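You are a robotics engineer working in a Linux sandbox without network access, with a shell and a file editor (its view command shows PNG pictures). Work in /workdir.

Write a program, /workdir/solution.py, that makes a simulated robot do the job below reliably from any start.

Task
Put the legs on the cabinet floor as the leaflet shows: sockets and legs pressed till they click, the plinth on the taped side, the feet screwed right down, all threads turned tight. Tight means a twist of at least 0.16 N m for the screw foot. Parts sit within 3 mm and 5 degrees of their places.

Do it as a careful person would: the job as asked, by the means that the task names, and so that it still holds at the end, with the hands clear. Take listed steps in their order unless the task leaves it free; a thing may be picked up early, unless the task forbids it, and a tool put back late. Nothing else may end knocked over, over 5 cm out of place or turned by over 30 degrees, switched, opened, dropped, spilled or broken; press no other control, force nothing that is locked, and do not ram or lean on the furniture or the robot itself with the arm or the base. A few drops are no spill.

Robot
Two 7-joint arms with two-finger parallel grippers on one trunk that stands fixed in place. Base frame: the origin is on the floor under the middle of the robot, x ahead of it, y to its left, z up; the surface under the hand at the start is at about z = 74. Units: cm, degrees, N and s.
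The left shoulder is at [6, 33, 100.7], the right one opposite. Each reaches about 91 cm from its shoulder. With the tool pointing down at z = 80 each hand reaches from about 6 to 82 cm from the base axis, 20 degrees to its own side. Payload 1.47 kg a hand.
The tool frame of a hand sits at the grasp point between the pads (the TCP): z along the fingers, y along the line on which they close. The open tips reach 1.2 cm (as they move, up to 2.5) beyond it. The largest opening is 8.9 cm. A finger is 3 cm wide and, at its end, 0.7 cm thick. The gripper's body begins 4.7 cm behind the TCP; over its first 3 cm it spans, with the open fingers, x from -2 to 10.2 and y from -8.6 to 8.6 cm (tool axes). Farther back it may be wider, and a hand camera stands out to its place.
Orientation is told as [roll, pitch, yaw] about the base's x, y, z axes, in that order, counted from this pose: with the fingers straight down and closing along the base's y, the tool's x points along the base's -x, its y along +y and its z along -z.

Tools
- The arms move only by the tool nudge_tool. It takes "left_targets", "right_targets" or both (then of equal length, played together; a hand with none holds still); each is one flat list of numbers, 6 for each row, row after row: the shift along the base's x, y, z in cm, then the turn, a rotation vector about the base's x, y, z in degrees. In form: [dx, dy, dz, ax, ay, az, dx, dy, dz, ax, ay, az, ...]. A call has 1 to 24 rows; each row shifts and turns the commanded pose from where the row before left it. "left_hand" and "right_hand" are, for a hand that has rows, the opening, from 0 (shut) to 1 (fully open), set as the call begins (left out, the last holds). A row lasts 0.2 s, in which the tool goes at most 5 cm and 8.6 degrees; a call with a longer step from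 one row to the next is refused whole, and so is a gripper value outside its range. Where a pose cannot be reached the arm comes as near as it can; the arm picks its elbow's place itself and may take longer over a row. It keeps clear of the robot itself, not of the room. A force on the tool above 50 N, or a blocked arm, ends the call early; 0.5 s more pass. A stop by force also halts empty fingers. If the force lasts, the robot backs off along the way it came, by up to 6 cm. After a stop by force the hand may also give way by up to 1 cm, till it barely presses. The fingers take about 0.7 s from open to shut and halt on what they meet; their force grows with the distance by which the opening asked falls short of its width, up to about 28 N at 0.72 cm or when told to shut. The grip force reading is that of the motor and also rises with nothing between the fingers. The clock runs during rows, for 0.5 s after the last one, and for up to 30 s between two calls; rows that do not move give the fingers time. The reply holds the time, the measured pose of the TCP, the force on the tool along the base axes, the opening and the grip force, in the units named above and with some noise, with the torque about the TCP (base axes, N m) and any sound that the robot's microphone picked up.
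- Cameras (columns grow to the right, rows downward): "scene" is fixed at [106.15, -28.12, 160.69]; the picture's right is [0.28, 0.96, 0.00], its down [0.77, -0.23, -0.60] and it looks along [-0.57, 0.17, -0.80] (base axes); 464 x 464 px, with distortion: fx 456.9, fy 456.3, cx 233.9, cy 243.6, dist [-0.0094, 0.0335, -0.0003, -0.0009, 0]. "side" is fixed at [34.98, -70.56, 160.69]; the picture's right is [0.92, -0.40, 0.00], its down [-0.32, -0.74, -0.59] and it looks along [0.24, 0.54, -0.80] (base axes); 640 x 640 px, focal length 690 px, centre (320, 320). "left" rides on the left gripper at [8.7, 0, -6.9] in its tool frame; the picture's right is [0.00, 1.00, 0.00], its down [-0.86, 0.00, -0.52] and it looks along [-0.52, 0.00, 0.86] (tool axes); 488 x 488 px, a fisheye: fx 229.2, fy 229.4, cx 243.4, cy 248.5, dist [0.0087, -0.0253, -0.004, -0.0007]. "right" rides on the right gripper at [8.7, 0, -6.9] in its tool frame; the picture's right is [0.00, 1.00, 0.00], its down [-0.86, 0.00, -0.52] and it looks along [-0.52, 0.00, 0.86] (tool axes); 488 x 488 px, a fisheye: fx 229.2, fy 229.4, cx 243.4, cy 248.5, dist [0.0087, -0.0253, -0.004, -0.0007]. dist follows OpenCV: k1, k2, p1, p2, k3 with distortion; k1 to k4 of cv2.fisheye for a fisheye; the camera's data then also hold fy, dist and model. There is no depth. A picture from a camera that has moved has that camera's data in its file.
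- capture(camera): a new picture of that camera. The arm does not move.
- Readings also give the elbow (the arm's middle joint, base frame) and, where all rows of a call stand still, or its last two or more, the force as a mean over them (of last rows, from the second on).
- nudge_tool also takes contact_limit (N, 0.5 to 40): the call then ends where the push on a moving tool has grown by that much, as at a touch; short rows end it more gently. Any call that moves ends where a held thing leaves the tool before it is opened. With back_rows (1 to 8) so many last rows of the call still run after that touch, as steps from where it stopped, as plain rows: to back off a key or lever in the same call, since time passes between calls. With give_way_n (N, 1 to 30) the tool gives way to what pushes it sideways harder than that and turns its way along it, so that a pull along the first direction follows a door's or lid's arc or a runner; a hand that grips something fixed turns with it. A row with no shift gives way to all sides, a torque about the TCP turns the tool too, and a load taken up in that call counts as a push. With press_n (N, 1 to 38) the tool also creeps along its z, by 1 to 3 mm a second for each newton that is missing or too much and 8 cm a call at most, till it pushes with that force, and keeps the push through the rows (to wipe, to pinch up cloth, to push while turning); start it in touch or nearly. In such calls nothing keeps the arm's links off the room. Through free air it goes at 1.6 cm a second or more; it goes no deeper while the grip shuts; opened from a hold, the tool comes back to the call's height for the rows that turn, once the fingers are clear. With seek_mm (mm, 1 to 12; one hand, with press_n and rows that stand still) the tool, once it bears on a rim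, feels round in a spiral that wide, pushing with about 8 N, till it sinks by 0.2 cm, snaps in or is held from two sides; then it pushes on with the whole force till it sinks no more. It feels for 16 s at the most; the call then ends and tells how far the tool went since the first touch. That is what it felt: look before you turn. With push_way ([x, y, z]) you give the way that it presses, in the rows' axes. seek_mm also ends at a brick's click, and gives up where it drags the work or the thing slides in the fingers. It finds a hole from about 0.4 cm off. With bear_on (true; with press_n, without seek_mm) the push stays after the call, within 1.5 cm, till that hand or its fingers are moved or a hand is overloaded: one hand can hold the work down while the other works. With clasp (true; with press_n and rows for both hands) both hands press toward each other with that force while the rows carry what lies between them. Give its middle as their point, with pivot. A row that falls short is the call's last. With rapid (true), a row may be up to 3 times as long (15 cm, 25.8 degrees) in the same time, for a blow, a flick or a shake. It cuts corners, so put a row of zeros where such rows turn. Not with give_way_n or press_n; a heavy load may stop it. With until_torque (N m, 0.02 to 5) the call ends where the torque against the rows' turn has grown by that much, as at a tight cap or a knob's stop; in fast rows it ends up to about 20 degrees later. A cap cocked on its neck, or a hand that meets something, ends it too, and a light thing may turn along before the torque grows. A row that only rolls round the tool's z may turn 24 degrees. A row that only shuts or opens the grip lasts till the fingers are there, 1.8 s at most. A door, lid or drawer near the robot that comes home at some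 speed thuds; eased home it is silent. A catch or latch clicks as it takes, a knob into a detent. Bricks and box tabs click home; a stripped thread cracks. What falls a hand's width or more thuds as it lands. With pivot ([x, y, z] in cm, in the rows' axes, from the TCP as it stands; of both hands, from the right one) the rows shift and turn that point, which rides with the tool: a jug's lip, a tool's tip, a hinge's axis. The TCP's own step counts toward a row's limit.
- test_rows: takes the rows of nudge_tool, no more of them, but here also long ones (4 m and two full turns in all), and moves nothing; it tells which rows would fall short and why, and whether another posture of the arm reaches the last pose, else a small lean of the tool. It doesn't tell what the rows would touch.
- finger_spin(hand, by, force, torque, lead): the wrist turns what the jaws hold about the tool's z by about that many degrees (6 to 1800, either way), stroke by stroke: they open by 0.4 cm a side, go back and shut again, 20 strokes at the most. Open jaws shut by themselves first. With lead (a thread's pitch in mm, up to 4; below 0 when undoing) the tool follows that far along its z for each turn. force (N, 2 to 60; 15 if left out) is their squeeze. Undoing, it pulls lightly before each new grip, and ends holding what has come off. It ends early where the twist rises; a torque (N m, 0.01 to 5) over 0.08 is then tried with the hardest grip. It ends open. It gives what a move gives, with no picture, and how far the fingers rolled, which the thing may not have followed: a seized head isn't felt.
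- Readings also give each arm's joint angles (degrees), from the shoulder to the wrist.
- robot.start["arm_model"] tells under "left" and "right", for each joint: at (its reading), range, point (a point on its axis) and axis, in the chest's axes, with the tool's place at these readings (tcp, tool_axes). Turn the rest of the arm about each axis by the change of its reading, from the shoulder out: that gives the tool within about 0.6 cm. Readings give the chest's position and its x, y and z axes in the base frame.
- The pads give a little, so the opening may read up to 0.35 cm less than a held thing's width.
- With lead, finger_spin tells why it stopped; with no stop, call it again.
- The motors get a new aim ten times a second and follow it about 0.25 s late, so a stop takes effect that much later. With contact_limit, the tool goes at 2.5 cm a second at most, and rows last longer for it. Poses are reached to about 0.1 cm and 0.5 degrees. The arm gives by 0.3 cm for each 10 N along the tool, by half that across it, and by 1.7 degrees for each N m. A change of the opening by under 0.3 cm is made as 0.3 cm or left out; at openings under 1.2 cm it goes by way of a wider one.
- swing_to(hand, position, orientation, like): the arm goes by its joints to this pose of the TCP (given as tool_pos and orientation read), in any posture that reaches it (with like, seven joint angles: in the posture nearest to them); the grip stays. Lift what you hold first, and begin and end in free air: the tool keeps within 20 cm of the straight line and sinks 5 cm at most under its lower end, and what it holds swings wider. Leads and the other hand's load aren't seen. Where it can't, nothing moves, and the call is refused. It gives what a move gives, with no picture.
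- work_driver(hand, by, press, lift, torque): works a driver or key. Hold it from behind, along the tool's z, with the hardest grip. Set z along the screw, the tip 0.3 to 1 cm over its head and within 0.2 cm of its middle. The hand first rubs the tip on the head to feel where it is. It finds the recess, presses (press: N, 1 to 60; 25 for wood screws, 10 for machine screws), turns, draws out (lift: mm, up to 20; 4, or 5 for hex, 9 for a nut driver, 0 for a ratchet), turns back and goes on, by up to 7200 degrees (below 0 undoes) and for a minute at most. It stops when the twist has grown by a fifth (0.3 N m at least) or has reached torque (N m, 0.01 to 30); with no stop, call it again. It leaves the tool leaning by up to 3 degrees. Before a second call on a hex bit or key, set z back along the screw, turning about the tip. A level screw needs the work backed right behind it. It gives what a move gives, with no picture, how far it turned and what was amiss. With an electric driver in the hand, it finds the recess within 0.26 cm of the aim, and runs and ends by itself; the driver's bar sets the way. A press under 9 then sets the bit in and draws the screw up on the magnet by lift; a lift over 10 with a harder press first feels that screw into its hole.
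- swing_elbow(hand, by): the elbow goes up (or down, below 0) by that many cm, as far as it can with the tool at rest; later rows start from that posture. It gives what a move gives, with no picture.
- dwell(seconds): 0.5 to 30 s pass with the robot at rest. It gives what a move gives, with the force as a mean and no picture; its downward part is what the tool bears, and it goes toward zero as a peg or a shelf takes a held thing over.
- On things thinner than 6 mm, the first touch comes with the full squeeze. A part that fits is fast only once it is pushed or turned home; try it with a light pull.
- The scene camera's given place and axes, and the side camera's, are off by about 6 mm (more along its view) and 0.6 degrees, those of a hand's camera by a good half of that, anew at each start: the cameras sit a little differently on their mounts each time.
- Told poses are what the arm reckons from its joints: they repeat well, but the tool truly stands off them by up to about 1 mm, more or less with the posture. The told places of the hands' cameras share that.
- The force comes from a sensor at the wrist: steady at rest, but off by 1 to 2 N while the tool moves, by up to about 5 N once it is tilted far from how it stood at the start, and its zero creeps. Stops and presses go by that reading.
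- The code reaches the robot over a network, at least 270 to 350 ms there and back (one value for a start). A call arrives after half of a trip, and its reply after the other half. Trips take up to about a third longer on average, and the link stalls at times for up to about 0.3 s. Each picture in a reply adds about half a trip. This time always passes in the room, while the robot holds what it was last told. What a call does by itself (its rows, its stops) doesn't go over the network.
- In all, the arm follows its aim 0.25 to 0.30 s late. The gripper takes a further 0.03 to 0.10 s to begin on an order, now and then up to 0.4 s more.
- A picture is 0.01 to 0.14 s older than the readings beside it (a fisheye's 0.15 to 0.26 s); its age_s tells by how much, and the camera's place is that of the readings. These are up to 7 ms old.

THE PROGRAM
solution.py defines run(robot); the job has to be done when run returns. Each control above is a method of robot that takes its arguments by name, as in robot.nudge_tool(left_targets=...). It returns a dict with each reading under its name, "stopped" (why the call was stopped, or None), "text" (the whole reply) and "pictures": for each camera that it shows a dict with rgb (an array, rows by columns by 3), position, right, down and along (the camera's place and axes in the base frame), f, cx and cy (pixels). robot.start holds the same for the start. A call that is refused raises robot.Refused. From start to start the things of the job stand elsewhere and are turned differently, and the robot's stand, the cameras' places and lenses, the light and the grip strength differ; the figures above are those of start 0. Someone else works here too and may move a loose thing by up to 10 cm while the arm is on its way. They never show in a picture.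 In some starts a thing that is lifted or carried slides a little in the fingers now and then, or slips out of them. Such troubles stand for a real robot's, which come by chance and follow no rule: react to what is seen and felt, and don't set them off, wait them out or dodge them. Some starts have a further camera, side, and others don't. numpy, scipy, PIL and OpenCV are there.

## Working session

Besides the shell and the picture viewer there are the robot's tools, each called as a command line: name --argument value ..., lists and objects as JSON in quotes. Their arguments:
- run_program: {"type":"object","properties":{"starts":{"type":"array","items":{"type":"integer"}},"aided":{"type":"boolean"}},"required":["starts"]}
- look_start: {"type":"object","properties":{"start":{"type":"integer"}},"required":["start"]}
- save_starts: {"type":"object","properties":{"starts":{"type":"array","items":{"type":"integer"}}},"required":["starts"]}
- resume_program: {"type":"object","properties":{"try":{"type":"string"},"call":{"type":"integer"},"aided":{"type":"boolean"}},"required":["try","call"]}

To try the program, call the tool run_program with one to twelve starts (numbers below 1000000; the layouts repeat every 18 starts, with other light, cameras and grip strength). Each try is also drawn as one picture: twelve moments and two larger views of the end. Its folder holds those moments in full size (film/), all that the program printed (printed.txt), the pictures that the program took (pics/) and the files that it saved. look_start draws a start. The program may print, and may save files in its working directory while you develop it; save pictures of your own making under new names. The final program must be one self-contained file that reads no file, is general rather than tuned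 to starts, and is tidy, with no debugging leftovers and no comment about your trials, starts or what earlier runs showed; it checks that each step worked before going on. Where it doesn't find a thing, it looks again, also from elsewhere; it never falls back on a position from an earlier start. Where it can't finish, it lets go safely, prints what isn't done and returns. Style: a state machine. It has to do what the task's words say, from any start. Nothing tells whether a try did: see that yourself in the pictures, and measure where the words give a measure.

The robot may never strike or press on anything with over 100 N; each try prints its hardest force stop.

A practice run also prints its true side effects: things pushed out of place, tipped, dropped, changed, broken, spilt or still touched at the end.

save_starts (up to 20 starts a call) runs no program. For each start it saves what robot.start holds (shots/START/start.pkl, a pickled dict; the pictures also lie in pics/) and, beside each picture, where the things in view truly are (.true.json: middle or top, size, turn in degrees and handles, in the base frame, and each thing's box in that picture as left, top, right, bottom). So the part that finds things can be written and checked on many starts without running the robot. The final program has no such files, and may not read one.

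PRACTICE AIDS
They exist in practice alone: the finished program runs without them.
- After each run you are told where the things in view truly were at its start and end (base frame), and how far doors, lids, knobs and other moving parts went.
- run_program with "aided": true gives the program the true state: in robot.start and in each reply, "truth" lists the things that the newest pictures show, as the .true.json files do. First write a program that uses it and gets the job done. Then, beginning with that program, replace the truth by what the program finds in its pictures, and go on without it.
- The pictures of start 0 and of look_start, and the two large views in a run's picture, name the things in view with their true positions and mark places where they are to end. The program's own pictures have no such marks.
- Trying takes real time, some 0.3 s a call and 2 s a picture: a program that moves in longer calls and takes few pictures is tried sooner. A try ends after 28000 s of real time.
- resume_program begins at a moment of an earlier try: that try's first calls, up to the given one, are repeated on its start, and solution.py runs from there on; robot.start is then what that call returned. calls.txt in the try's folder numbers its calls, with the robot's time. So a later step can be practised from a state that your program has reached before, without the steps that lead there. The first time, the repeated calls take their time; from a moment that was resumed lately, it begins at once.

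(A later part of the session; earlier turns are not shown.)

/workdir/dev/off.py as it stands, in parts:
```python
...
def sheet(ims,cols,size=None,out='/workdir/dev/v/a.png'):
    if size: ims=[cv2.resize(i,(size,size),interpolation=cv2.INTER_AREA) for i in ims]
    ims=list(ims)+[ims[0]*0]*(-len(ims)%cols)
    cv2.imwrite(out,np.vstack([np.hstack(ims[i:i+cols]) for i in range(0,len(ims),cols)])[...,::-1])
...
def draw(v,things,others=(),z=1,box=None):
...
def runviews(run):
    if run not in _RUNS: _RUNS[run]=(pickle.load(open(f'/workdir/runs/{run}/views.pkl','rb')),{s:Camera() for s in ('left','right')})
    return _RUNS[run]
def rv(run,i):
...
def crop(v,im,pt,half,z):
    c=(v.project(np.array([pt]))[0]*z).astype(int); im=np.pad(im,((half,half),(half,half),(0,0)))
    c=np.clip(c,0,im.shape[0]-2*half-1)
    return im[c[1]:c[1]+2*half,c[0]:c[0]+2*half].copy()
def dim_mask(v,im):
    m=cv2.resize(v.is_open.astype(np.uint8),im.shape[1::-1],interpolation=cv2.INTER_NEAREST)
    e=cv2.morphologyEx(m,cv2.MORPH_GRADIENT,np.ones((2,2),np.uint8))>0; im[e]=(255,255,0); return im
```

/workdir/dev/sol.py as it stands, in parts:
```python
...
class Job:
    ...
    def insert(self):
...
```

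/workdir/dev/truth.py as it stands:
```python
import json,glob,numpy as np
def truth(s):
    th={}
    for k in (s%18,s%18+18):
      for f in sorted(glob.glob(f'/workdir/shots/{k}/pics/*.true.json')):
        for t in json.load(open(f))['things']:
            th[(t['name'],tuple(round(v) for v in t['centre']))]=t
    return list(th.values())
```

View /workdir/dev/v/a.png

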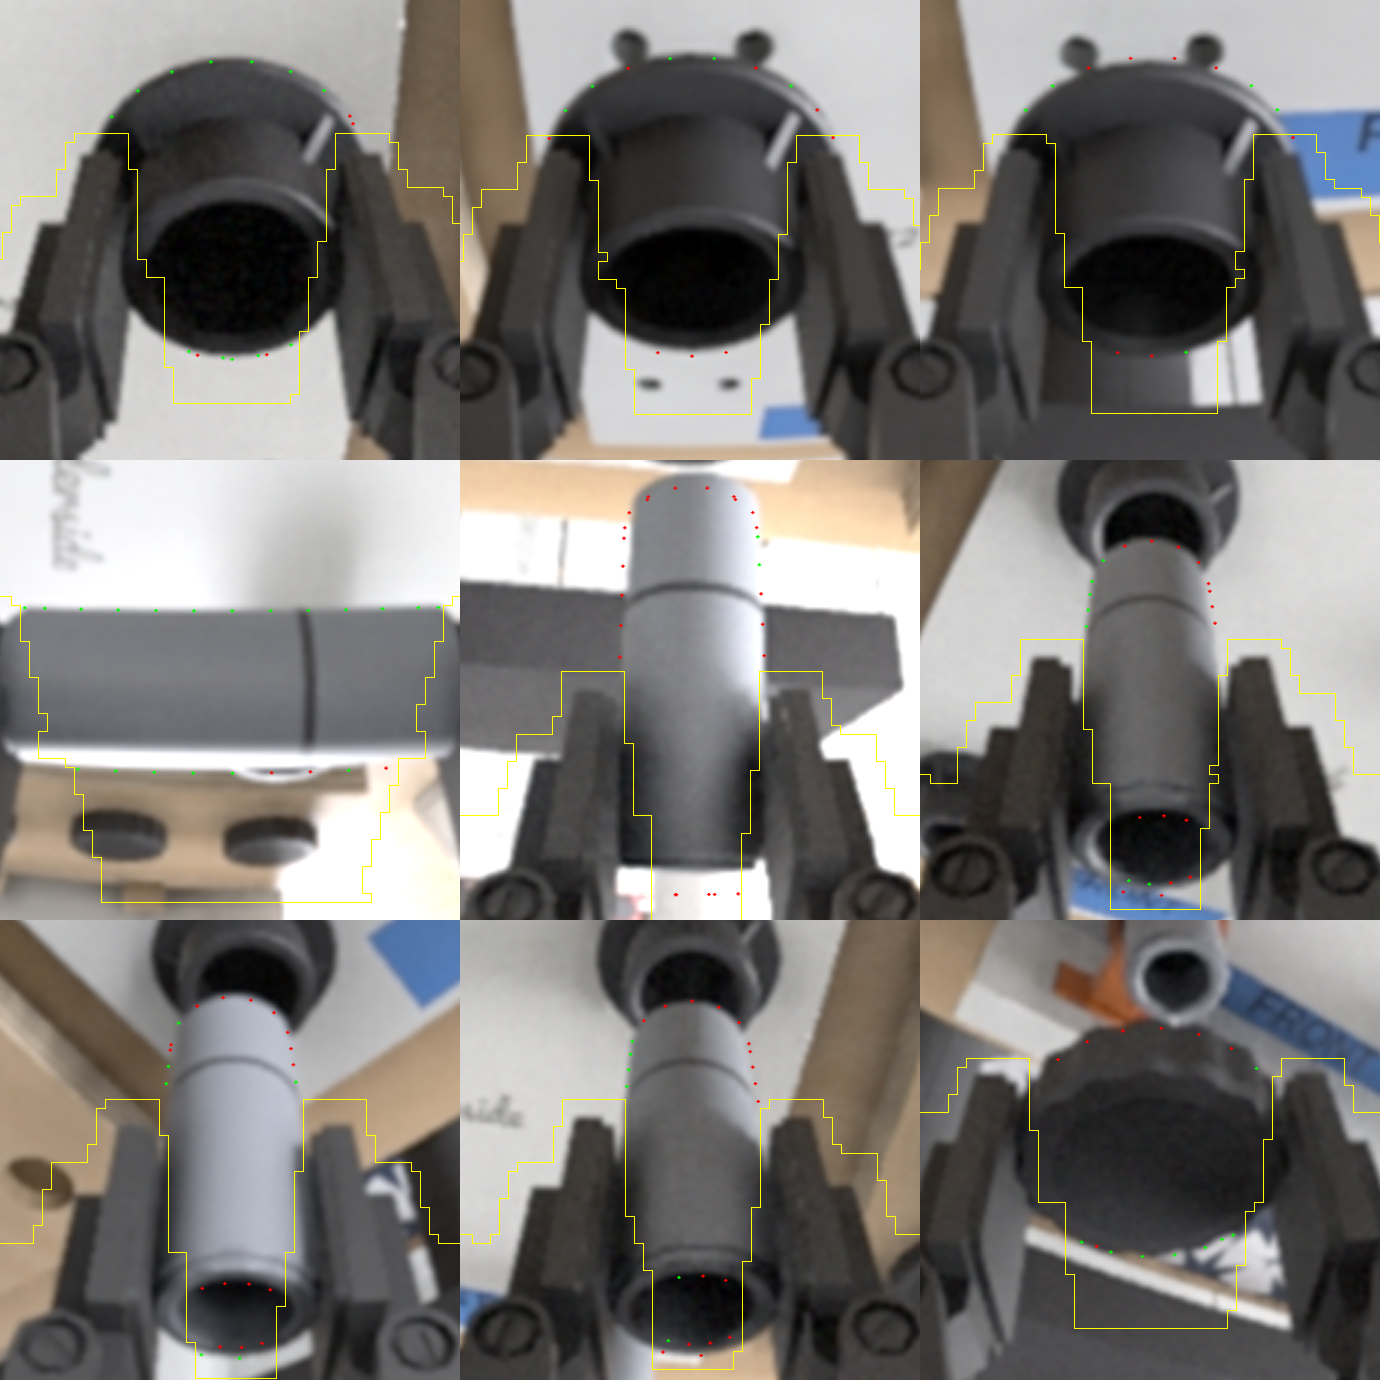

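```bash
cd /workdir; python - <<'P'
import sys; sys.path.insert(0,'dev')
from off import *
run='010_start6'; L,_=runviews(run)
ims=[]
leg=rv(run,26).part
for i in (26,41,27,28,29,34,35,36,24):
    v=rv(run,i); p=leg if i!=24 else v.part; im=dim_mask(v,draw(v,[p],z=3)); ims.append(crop(v,im,p.middle,200,3))
sheet(ims,3)
P
awk '/== screw/{n++} n==2' runs/010_start6/trace.txt | sed -e 's/ q \[[^]]*\]//' -e 's/,//g' | cut -c1-170 | sed -n '1,22p;55,75p'
```

```text
== screw call 515 clock 1041.9
     518 1047.7 r nudge 19 right_h=0.72 [47.79 -22.96 92.1] [0.0 0.2 -29.8] F [0.5 0.2 0.1] T [-0.03 0.07 0.02] w 6.36 
     519 1049.0 r dwell 0 seconds=0.5 [47.78 -22.97 92.09] [0.0 0.2 -29.9] F [0.1 0.2 0.0] T [-0.03 0.0 0.02] w 6.36 
   view 56
   fit panel 0.84 (55.22 -13.41 75.80 y-90.2 t0.0) moved [-0.04  0.06  0.  ] [ 0.   0.  -0.1] err [-0.08  0.09  0.  ] true yaw -90.0 tilt 0
     521 1051.4 r nudge 1  [47.77 -22.89 92.08] [0.0 0.2 -29.9] F [0.5 -0.1 0.0] T [0.02 0.08 0.02] w 6.36 
     522 1054.9 r nudge 13 contact=5 [47.75 -22.89 87.13] [0.0 0.2 -29.9] F [0.3 0.2 0.3] T [-0.02 0.04 0.01] w 6.36 
     524 1057.0 r nudge 3 right_h=0.0 [47.75 -22.9 87.17] [0.0 0.2 -29.9] F [0.0 -0.1 0.0] T [0.02 0.02 0.02] w 4.8 
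     525 1063.7 r nudge 24 until_t=0.24 [47.7 -22.95 87.06] [0.0 0.0 138.1] F [1.2 0.2 0.0] T [0.03 -0.01 0.02] w 4.8 
     526 1067.6 r nudge 11 until_t=0.24 [47.68 -22.92 87.04] [0.1 0.0 50.3] F [1.0 0.5 -2.2] T [0.03 -0.02 0.01] w 4.76 
     527 1070.2 r nudge 3 right_h=0.72 [47.71 -22.92 87.14] [0.1 0.0 49.8] F [0.2 0.1 0.3] T [-0.01 0.02 0.02] w 6.33 
     528 1075.9 r nudge 24  [47.75 -22.89 87.16] [0.2 0.0 170.0] F [0.2 0.0 0.2] T [-0.01 0.03 0.01] w 6.33 
     529 1081.6 r nudge 24  [47.72 -22.91 87.12] [0.2 -0.1 -70.1] F [0.4 -0.2 0.1] T [0.03 0.07 0.01] w 6.33 
     530 1084.2 r nudge 8  [47.8 -22.89 87.14] [0.0 0.2 -30.0] F [0.3 -0.1 0.2] T [0.01 0.04 0.01] w 6.33 
     531 1086.1 r nudge 3 right_h=0.0 [47.78 -22.89 87.14] [-0.1 0.2 -30.1] F [0.5 -0.1 0.1] T [0.02 0.08 0.02] w 4.72 
     532 1092.6 r nudge 24 until_t=0.24 [47.71 -22.86 87.06] [0.1 0.1 138.1] F [1.4 0.7 0.0] T [0.0 0.05 0.0] w 4.72 
     533 1096.6 r nudge 11 until_t=0.24 [47.72 -22.86 87.02] [0.0 0.1 50.1] F [0.9 0.3 -2.1] T [0.06 -0.03 0.02] w 4.72 
     534 1099.1 r nudge 3 right_h=0.72 [47.71 -22.86 87.11] [0.0 0.1 50.1] F [0.4 0.1 0.0] T [-0.01 0.06 0.03] w 6.36 
     535 1104.9 r nudge 24  [47.72 -22.92 87.09] [0.1 0.1 170.1] F [0.3 0.0 0.1] T [0.0 0.04 0.02] w 6.36 
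     536 1110.6 r nudge 24  [47.79 -22.93 87.18] [0.2 0.1 -70.0] F [0.3 -0.1 0.0] T [0.02 0.04 0.02] w 6.36 
     537 1113.1 r nudge 8  [47.74 -22.93 87.16] [0.2 0.1 -29.9] F [0.4 -0.1 0.1] T [0.01 0.06 0.01] w 6.36 
     538 1114.9 r nudge 3 right_h=0.0 [47.75 -22.93 87.17] [0.2 0.1 -30.0] F [0.5 -0.1 0.2] T [0.01 0.07 0.02] w 4.8 
     571 1245.4 r nudge 24  [47.68 -22.88 87.08] [0.1 0.3 -69.8] F [0.2 -0.4 0.1] T [0.06 0.02 0.03] w 6.36 
     572 1247.9 r nudge 8  [47.68 -22.87 87.08] [0.2 0.3 -30.0] F [0.5 -0.3 0.1] T [0.03 0.07 0.03] w 6.36 
     573 1249.7 r nudge 3 right_h=0.0 [47.68 -22.88 87.09] [0.2 0.3 -30.0] F [0.3 -0.2 0.2] T [0.03 0.04 0.03] w 4.76 
     574 1255.6 r nudge 24 until_t=0.24 [47.73 -22.86 87.01] [-0.1 -0.1 139.8] F [-0.5 0.6 0.2] T [0.07 0.13 -0.23] w 4.76 stopped in row 24 (right hand): the torque grew
     575 1257.3 r nudge 3 right_h=0.72 [47.72 -22.86 87.01] [-0.1 -0.1 140.4] F [0.4 -0.3 0.1] T [0.03 0.05 0.03] w 6.33 
     576 1258.8 r nudge 3  [47.66 -22.86 92.05] [-0.1 0.0 140.3] F [0.2 -0.6 -0.1] T [0.07 0.04 0.03] w 6.33 
== choose call 576 clock 1258.8
  move foot right cost 1.1 site 2 (67.52 -34.43 74.70 y0.0 t0.0) [67.52 -34.43 78.93 y180 l0] [63.75 -3.94 87.79 y-150 l0] 1.1s
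== pick call 576 clock 1258.8
     579 1263.4 r nudge 9 right_h=0.72 [67.52 -34.42 87.54] [0.1 0.1 -179.3] F [0.6 -0.3 0.4] T [0.03 0.07 0.04] w 6.33 
     580 1264.7 r dwell 0 seconds=0.5 [67.48 -34.41 87.51] [0.1 0.0 -179.3] F [0.6 -0.1 0.2] T [0.01 0.09 0.03] w 6.33 
   view 57
   fit foot 1.00 (67.58 -34.39 74.70 y0.0 t0.0) moved [0.06 0.04 0.  ] [0. 0. 0.] err [-0.02  0.11  0.  ] true yaw -85.0 tilt 0
     582 1267.4 r nudge 1  [67.67 -34.35 84.05] [0.1 0.0 -179.3] F [0.4 -0.3 0.2] T [0.05 0.07 0.02] w 6.33 
     583 1271.0 r nudge 13 contact=5 [67.66 -34.35 79.09] [0.1 0.0 -179.3] F [0.4 0.0 0.4] T [-0.01 0.07 0.03] w 6.33 
     585 1274.0 r nudge 3 right_h=0.0 [67.61 -34.36 79.13] [0.2 0.2 -179.3] F [1.4 0.1 1.8] T [-0.01 0.1 0.04] w 4.76 
     586 1276.0 r nudge 5  [67.63 -34.34 83.98] [0.1 0.1 -179.3] F [0.5 -0.3 -0.1] T [0.04 0.07 0.02] w 4.76 
== carry call 586 clock 1276.0
     589 1280.1 r nudge 12  [63.78 -3.98 92.97] [0.3 0.2 -149.5] F [0.5 0.0 0.2] T [0.0 0.05 0.03] w 4.76 
== aim call 589 clock 1280.1
     590 1281.5 r dwell 0 seconds=0.5 [63.77 -3.95 92.89] [0.2 0.2 -149.5] F [0.4 -0.5 -0.1] T [0.08 0.07 0.03] w 4.76 
```

View /workdir/dev/v/a.png

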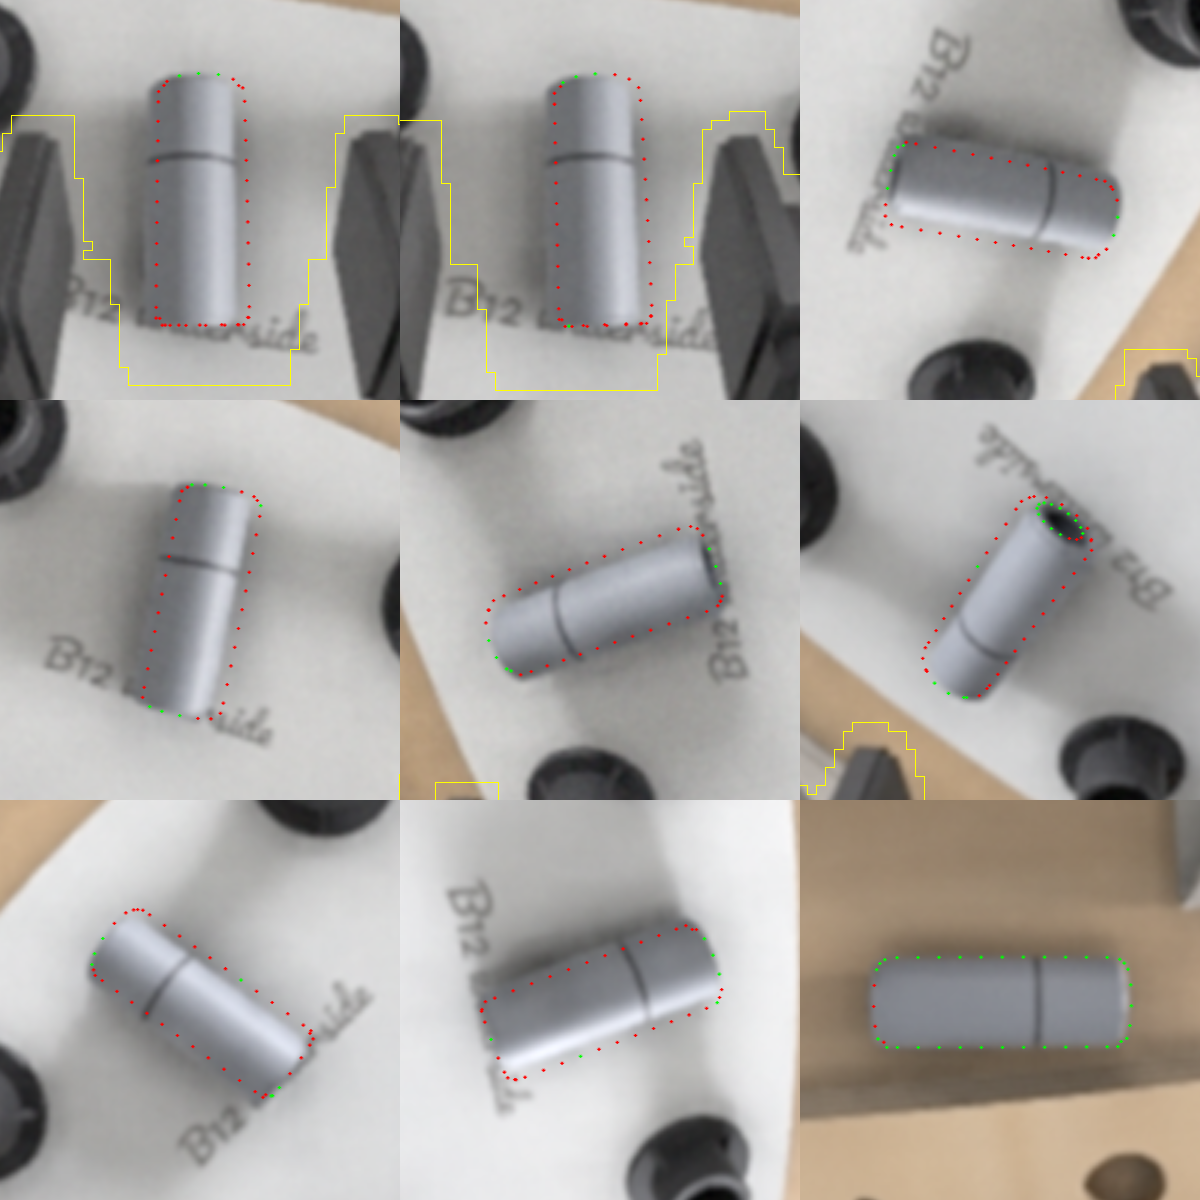

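```bash
cd /workdir; python - <<'P'
import sys; sys.path.insert(0,'dev')
from off import *
run='010_start6'; L,_=runviews(run)
ims=[]
leg=rv(run,26).part
for i in (26,27,28,29,35,36,42,44,46,48,25,34):
    v=rv(run,i); p=leg if i<41 and i!=25 else v.part
    w=np.clip((v.warmth+0.25)/0.5,0,1)*255; im=cv2.resize(np.dstack([w]*3).astype(np.uint8),None,fx=2,fy=2,interpolation=cv2.INTER_CUBIC); ims.append(crop(v,im,p.middle,140,2))
sheet(ims,4)
P
grep -B1 -A2 ' swing' runs/010_start6/trace.txt | grep -v '^--' | sed -e 's/F \[.*\] w [0-9.]*//' -e 's/,//g' | cut -c1-150 | head -40; grep -c test runs/010_start6/trace.txt
```

```text
     3 4.9 r nudge 14 right_h=1.0 [43.93 -47.07 103.03] [0.1 0.0 -100.3]  q [44 -27 -53 121 -22 77 -81] 
     4 7.6 r swing 0  [43.96 -47.0 102.97] [0.0 0.1 -100.3]  q [-40 -15 17 122 5 73 -104] 
     7 11.5 l nudge 11 left_ha=1.0 [54.3 -12.0 102.0] [0.1 0.1 7.0]  q [45 46 -4 42 3 93 -131] 
     8 12.8 l dwell 0 seconds=0.5 [54.29 -12.01 101.98] [0.1 0.1 7.0]  q [45 46 -4 42 3 93 -131] 
     47 60.5 l nudge 11 left_ha=1.0 [44.0 46.9 102.97] [-0.1 0.3 100.4]  q [24 -19 -39 121 -12 74 -89] 
     48 63.0 l swing 0  [43.96 46.96 102.97] [-0.1 0.1 100.3]  q [-40 -15 17 122 5 73 -104] 
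     51 67.0 r nudge 12 right_h=1.0 [55.29 -12.83 101.99] [-0.2 0.0 -27.9]  q [-13 14 40 95 -9 75 -123] 
     52 68.3 r dwell 0 seconds=0.5 [55.29 -12.88 101.99] [-0.1 0.0 -28.0]  q [-14 14 40 95 -9 75 -123] 
     111 179.4 r nudge 18 right_h=1.0 [44.04 -47.04 103.08] [0.4 0.1 -99.9]  q [-42 -15 19 122 5 73 -105] 
     112 180.7 r swing 0  [43.98 -47.04 102.96] [0.3 0.1 -100.0]  q [-42 -15 19 122 5 73 -105] 
     115 185.5 l nudge 16 left_ha=0.66 [67.56 19.39 87.59] [-0.1 0.0 179.8]  q [-8 39 28 81 -19 64 23] 
     116 186.9 l dwell 0 seconds=0.5 [67.53 19.4 87.57] [-0.1 0.0 179.8]  q [-8 39 28 81 -19 64 23] 
     135 221.8 l nudge 22 left_ha=1.0 [44.04 47.07 102.95] [0.1 0.3 100.2]  q [-33 -14 11 121 3 73 -103] 
     136 223.1 l swing 0  [44.0 47.0 102.98] [0.0 -0.1 100.1]  q [-39 -15 17 121 4 73 -104] 
     139 229.6 r nudge 24 right_h=0.66 [45.28 19.34 87.56] [-0.4 -0.2 -179.9]  q [24 51 47 71 -36 73 71] 
     140 230.9 r dwell 0 seconds=0.5 [45.32 19.32 87.57] [-0.4 -0.2 -179.9]  q [24 51 47 71 -36 72 71] 
     159 277.2 r nudge 16 right_h=1.0 [44.1 -47.02 102.97] [-0.3 0.1 -100.1]  q [-48 -15 25 121 7 74 -106] 
     160 278.5 r swing 0  [43.99 -47.01 102.96] [-0.2 0.1 -100.2]  q [-42 -15 19 121 5 73 -104] 
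     163 283.4 l nudge 16 left_ha=0.66 [60.19 19.27 87.52] [-0.1 -0.2 -180.0]  q [-16 26 35 103 -18 57 26] 
     164 284.7 l dwell 0 seconds=0.5 [60.16 19.28 87.49] [-0.1 -0.2 -180.0]  q [-16 26 35 103 -18 56 26] 
     203 361.2 l nudge 6  [43.92 47.04 103.0] [0.1 0.0 100.4]  q [-11 -14 -8 122 -2 73 -98] 
     204 362.9 l swing 0  [43.99 46.97 102.98] [0.0 0.0 100.0]  q [-39 -15 17 121 5 73 -104] 
     207 368.7 r nudge 21 right_h=0.57 [57.76 -13.24 87.51] [0.2 54.0 -168.7]  q [-113 -25 136 146 3 -36 20] 
     208 370.1 r dwell 0 seconds=0.5 [57.76 -13.26 87.53] [0.3 54.0 -168.5]  q [-113 -25 136 146 3 -35 20] 
     247 419.1 r nudge 6 right_h=1.0 [43.97 -46.83 103.05] [0.1 -0.1 -100.1]  q [-108 56 119 118 -47 95 -59] 
     248 422.4 r swing 0  [43.95 -47.02 103.01] [0.2 0.0 -100.0]  q [-40 -15 18 122 5 73 -104] 
     251 428.5 l nudge 22 left_ha=1.0 [54.67 -11.42 91.01] [0.0 0.0 47.8]  q [17 49 44 65 -32 77 -75] 
     252 429.8 l dwell 0 seconds=0.5 [54.62 -11.47 91.01] [0.0 0.1 47.7]  q [17 49 44 65 -32 77 -75] 
     286 491.5 l nudge 11 left_ha=1.0 [43.95 47.17 103.04] [0.0 0.0 100.2]  q [-27 -14 6 121 2 73 -102] 
     287 492.9 l swing 0  [43.96 47.03 103.04] [0.0 0.1 100.2]  q [-39 -15 17 121 4 73 -104] 
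     290 498.7 r nudge 21 right_h=0.57 [57.47 -12.28 87.51] [-0.3 54.2 -170.2]  q [-110 -25 136 145 8 -35 19] 
     291 500.1 r dwell 0 seconds=0.5 [57.44 -12.26 87.48] [-0.2 54.1 -170.0]  q [-110 -25 136 145 8 -34 19] 
     336 585.6 r nudge 19 right_h=1.0 [43.96 -47.03 102.96] [0.1 -0.5 -100.1]  q [-129 32 123 120 -27 79 -76] 
     337 588.9 r swing 0  [43.96 -46.98 102.98] [-0.1 0.1 -100.0]  q [-40 -15 17 121 5 73 -104] 
     340 594.1 l nudge 17 left_ha=0.57 [60.17 8.48 87.5] [-0.1 0.1 159.8]  q [-6 34 38 92 -23 61 19] 
     341 595.5 l dwell 0 seconds=0.5 [60.16 8.46 87.49] [-0.1 0.1 159.8]  q [-6 34 38 92 -23 61 19] 
     360 627.2 l nudge 20 left_ha=1.0 [43.99 46.97 102.99] [-0.1 0.5 100.2]  q [-31 -14 9 122 3 73 -102] 
     361 628.5 l swing 0  [43.95 47.02 102.96] [-0.1 0.2 100.2]  q [-40 -15 18 122 5 73 -104] 
     364 634.5 r nudge 22 right_h=0.57 [52.76 8.47 87.45] [0.0 0.0 -139.9]  q [10 44 45 82 -32 67 19] 
     365 635.9 r dwell 0 seconds=0.5 [52.8 8.45 87.48] [0.0 0.1 -139.9]  q [10 44 45 82 -32 67 19] 
0
```

View /workdir/dev/v/a.png

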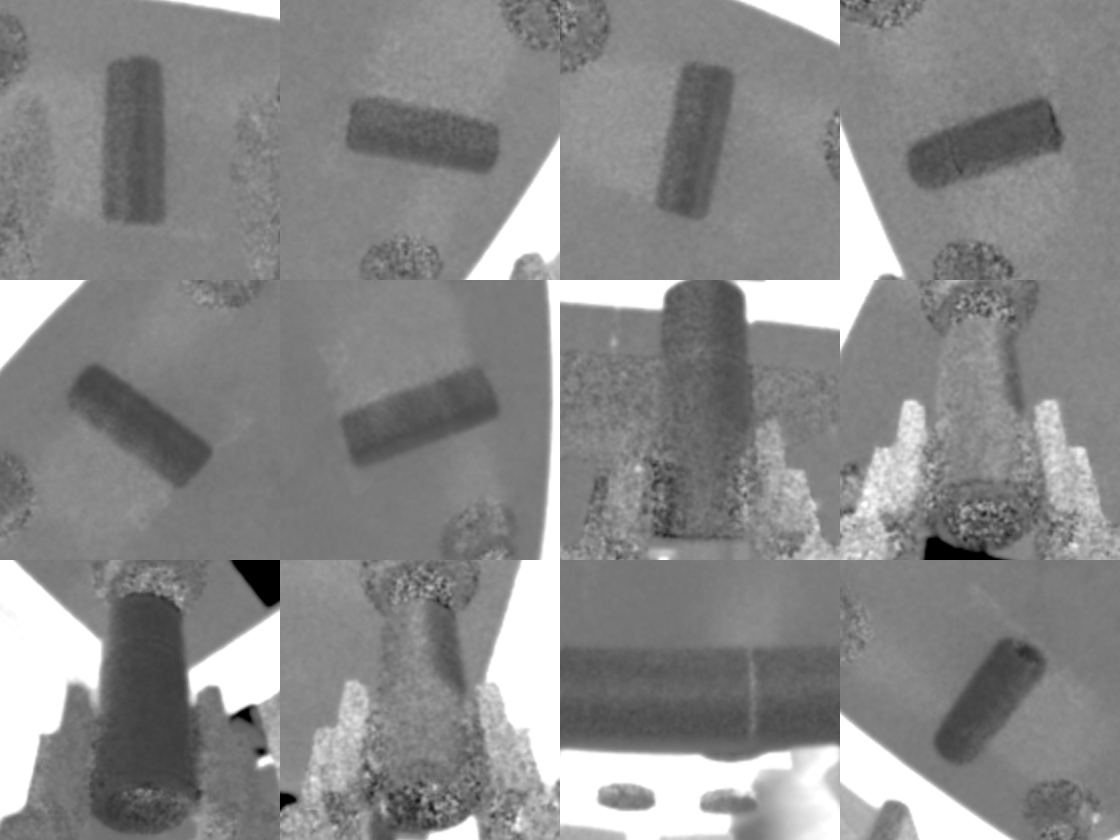

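```bash
cd /workdir; grep -B2 -A1 'torque grew' runs/010_start6/trace.txt | sed -e 's/ q \[[^]]*\]//' -e 's/,//g' | cut -c1-200; grep -c 'heard' runs/010_start6/trace.txt; grep -o '^ *[0-9]* .*heard.*' runs/010_start6/trace.txt | awk '{print $1,$NF}' | tr '\n' ' '; python - <<'P'
import sys; sys.path.insert(0,'dev')
from off import *
L,_=runviews('010_start6')
for i in (23,44,48,50,52,62):
    print(i,[(t['name'][-6:],t['centre'][2]) for t in L[i]['truth'] if math.dist(t['centre'][:2],(55.5,-13))<15 and 'panel' not in t['name']])
P
```

```text
     488 989.9 l nudge 8  [47.88 -4.06 87.08] [0.2 -0.1 -79.9] F [-0.4 0.5 -0.4] T [-0.06 -0.04 0.0] w 6.33 
     489 991.7 l nudge 3 left_ha=0.0 [47.88 -4.06 87.1] [0.2 -0.1 -80.0] F [-0.3 0.5 0.0] T [-0.07 -0.02 0.0] w 4.8 
     490 997.7 l nudge 24 until_t=0.24 [47.81 -4.0 86.98] [0.3 -0.1 88.5] F [-0.5 0.5 -0.1] T [0.04 0.05 0.08] w 4.8 stopped in row 24 (left hand): the torque grew by the amount asked; the commanded p
     491 999.5 l nudge 3 left_ha=0.72 [47.81 -3.99 86.98] [0.2 -0.1 88.5] F [-0.1 0.3 -0.3] T [-0.03 0.0 0.0] w 6.36 
--
     572 1247.9 r nudge 8  [47.68 -22.87 87.08] [0.2 0.3 -30.0] F [0.5 -0.3 0.1] T [0.03 0.07 0.03] w 6.36 
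     573 1249.7 r nudge 3 right_h=0.0 [47.68 -22.88 87.09] [0.2 0.3 -30.0] F [0.3 -0.2 0.2] T [0.03 0.04 0.03] w 4.76 
     574 1255.6 r nudge 24 until_t=0.24 [47.73 -22.86 87.01] [-0.1 -0.1 139.8] F [-0.5 0.6 0.2] T [0.07 0.13 -0.23] w 4.76 stopped in row 24 (right hand): the torque grew by the amount asked; the comm
     575 1257.3 r nudge 3 right_h=0.72 [47.72 -22.86 87.01] [-0.1 -0.1 140.4] F [0.4 -0.3 0.1] T [0.03 0.05 0.03] w 6.33 
--
     653 1500.3 r nudge 3 right_h=0.0 [63.72 -3.86 87.33] [-0.3 0.0 -10.3] F [0.3 -0.4 0.1] T [0.07 0.05 0.03] w 4.8 
     654 1506.9 r nudge 24 until_t=0.24 [63.69 -3.87 87.22] [-0.3 -0.1 157.9] F [0.5 -0.3 -1.6] T [0.09 -0.02 0.05] w 4.8 
     655 1508.5 r nudge 11 until_t=0.24 [63.76 -3.93 87.2] [-0.2 -0.1 138.2] F [-0.4 -0.8 0.0] T [0.02 0.11 -0.25] w 4.8 stopped in row 4 (right hand): the torque grew by the amount asked; the command
     656 1511.1 r nudge 3 right_h=0.72 [63.67 -3.92 87.1] [-0.2 -0.1 138.7] F [0.5 -0.5 -0.1] T [0.08 0.07 0.03] w 6.36 
--
     733 1751.3 r nudge 8  [63.55 -22.88 87.09] [0.0 0.0 -30.0] F [0.6 -0.3 -0.5] T [0.05 0.09 0.03] w 6.33 
     734 1753.2 r nudge 3 right_h=0.0 [63.56 -22.85 87.11] [0.0 0.0 -30.0] F [0.5 -0.4 -0.3] T [0.06 0.08 0.03] w 4.8 
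     735 1759.3 r nudge 24 until_t=0.24 [63.58 -22.87 86.99] [-0.3 0.0 138.3] F [-0.2 0.4 -0.2] T [0.12 0.09 0.14] w 4.8 stopped in row 24 (right hand): the torque grew by the amount asked; the comman
     736 1761.2 r nudge 3 right_h=0.72 [63.58 -22.87 86.99] [-0.3 0.0 138.3] F [0.3 -0.6 0.0] T [0.09 0.05 0.03] w 6.36 
8
106 snap 130 snap 154 snap 178 snap 305 snap 329 snap 355 snap 382 snap 23 [('socket', 76.7), ('socket', 76.7), ('socket', 81.6), ('socket', 76.7)]
44 [('socket', 76.7), ('et leg', 85.0), ('socket', 76.7), ('socket', 76.7), ('socket', 76.7), ('et leg', 80.1)]
48 [('socket', 76.7), ('et leg', 80.2), ('socket', 76.7), ('et leg', 85.1), ('socket', 76.7), ('et leg', 80.1), ('socket', 76.8), ('et leg', 80.1)]
50 [(' board', 84.3), ('socket', 76.7), ('et leg', 80.2), ('socket', 76.7), ('et leg', 80.2), ('socket', 76.7), ('et leg', 80.1), ('socket', 76.8), ('et leg', 80.1)]
52 [(' board', 79.2), ('socket', 76.7), ('et leg', 80.2), ('w foot', 90.1), ('socket', 76.7), ('et leg', 80.2), ('socket', 76.7), ('et leg', 80.1), ('socket', 76.8), ('et leg', 80.1)]
62 [(' board', 79.2), ('socket', 76.8), ('et leg', 80.2), ('w foot', 84.1), ('socket', 76.7), ('et leg', 80.2), ('w foot', 84.1), ('socket', 76.8), ('et leg', 80.2), ('w foot', 85.2), ('socket', 76.8), ('et leg', 80.3), ('w foot', 84.1)]
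```

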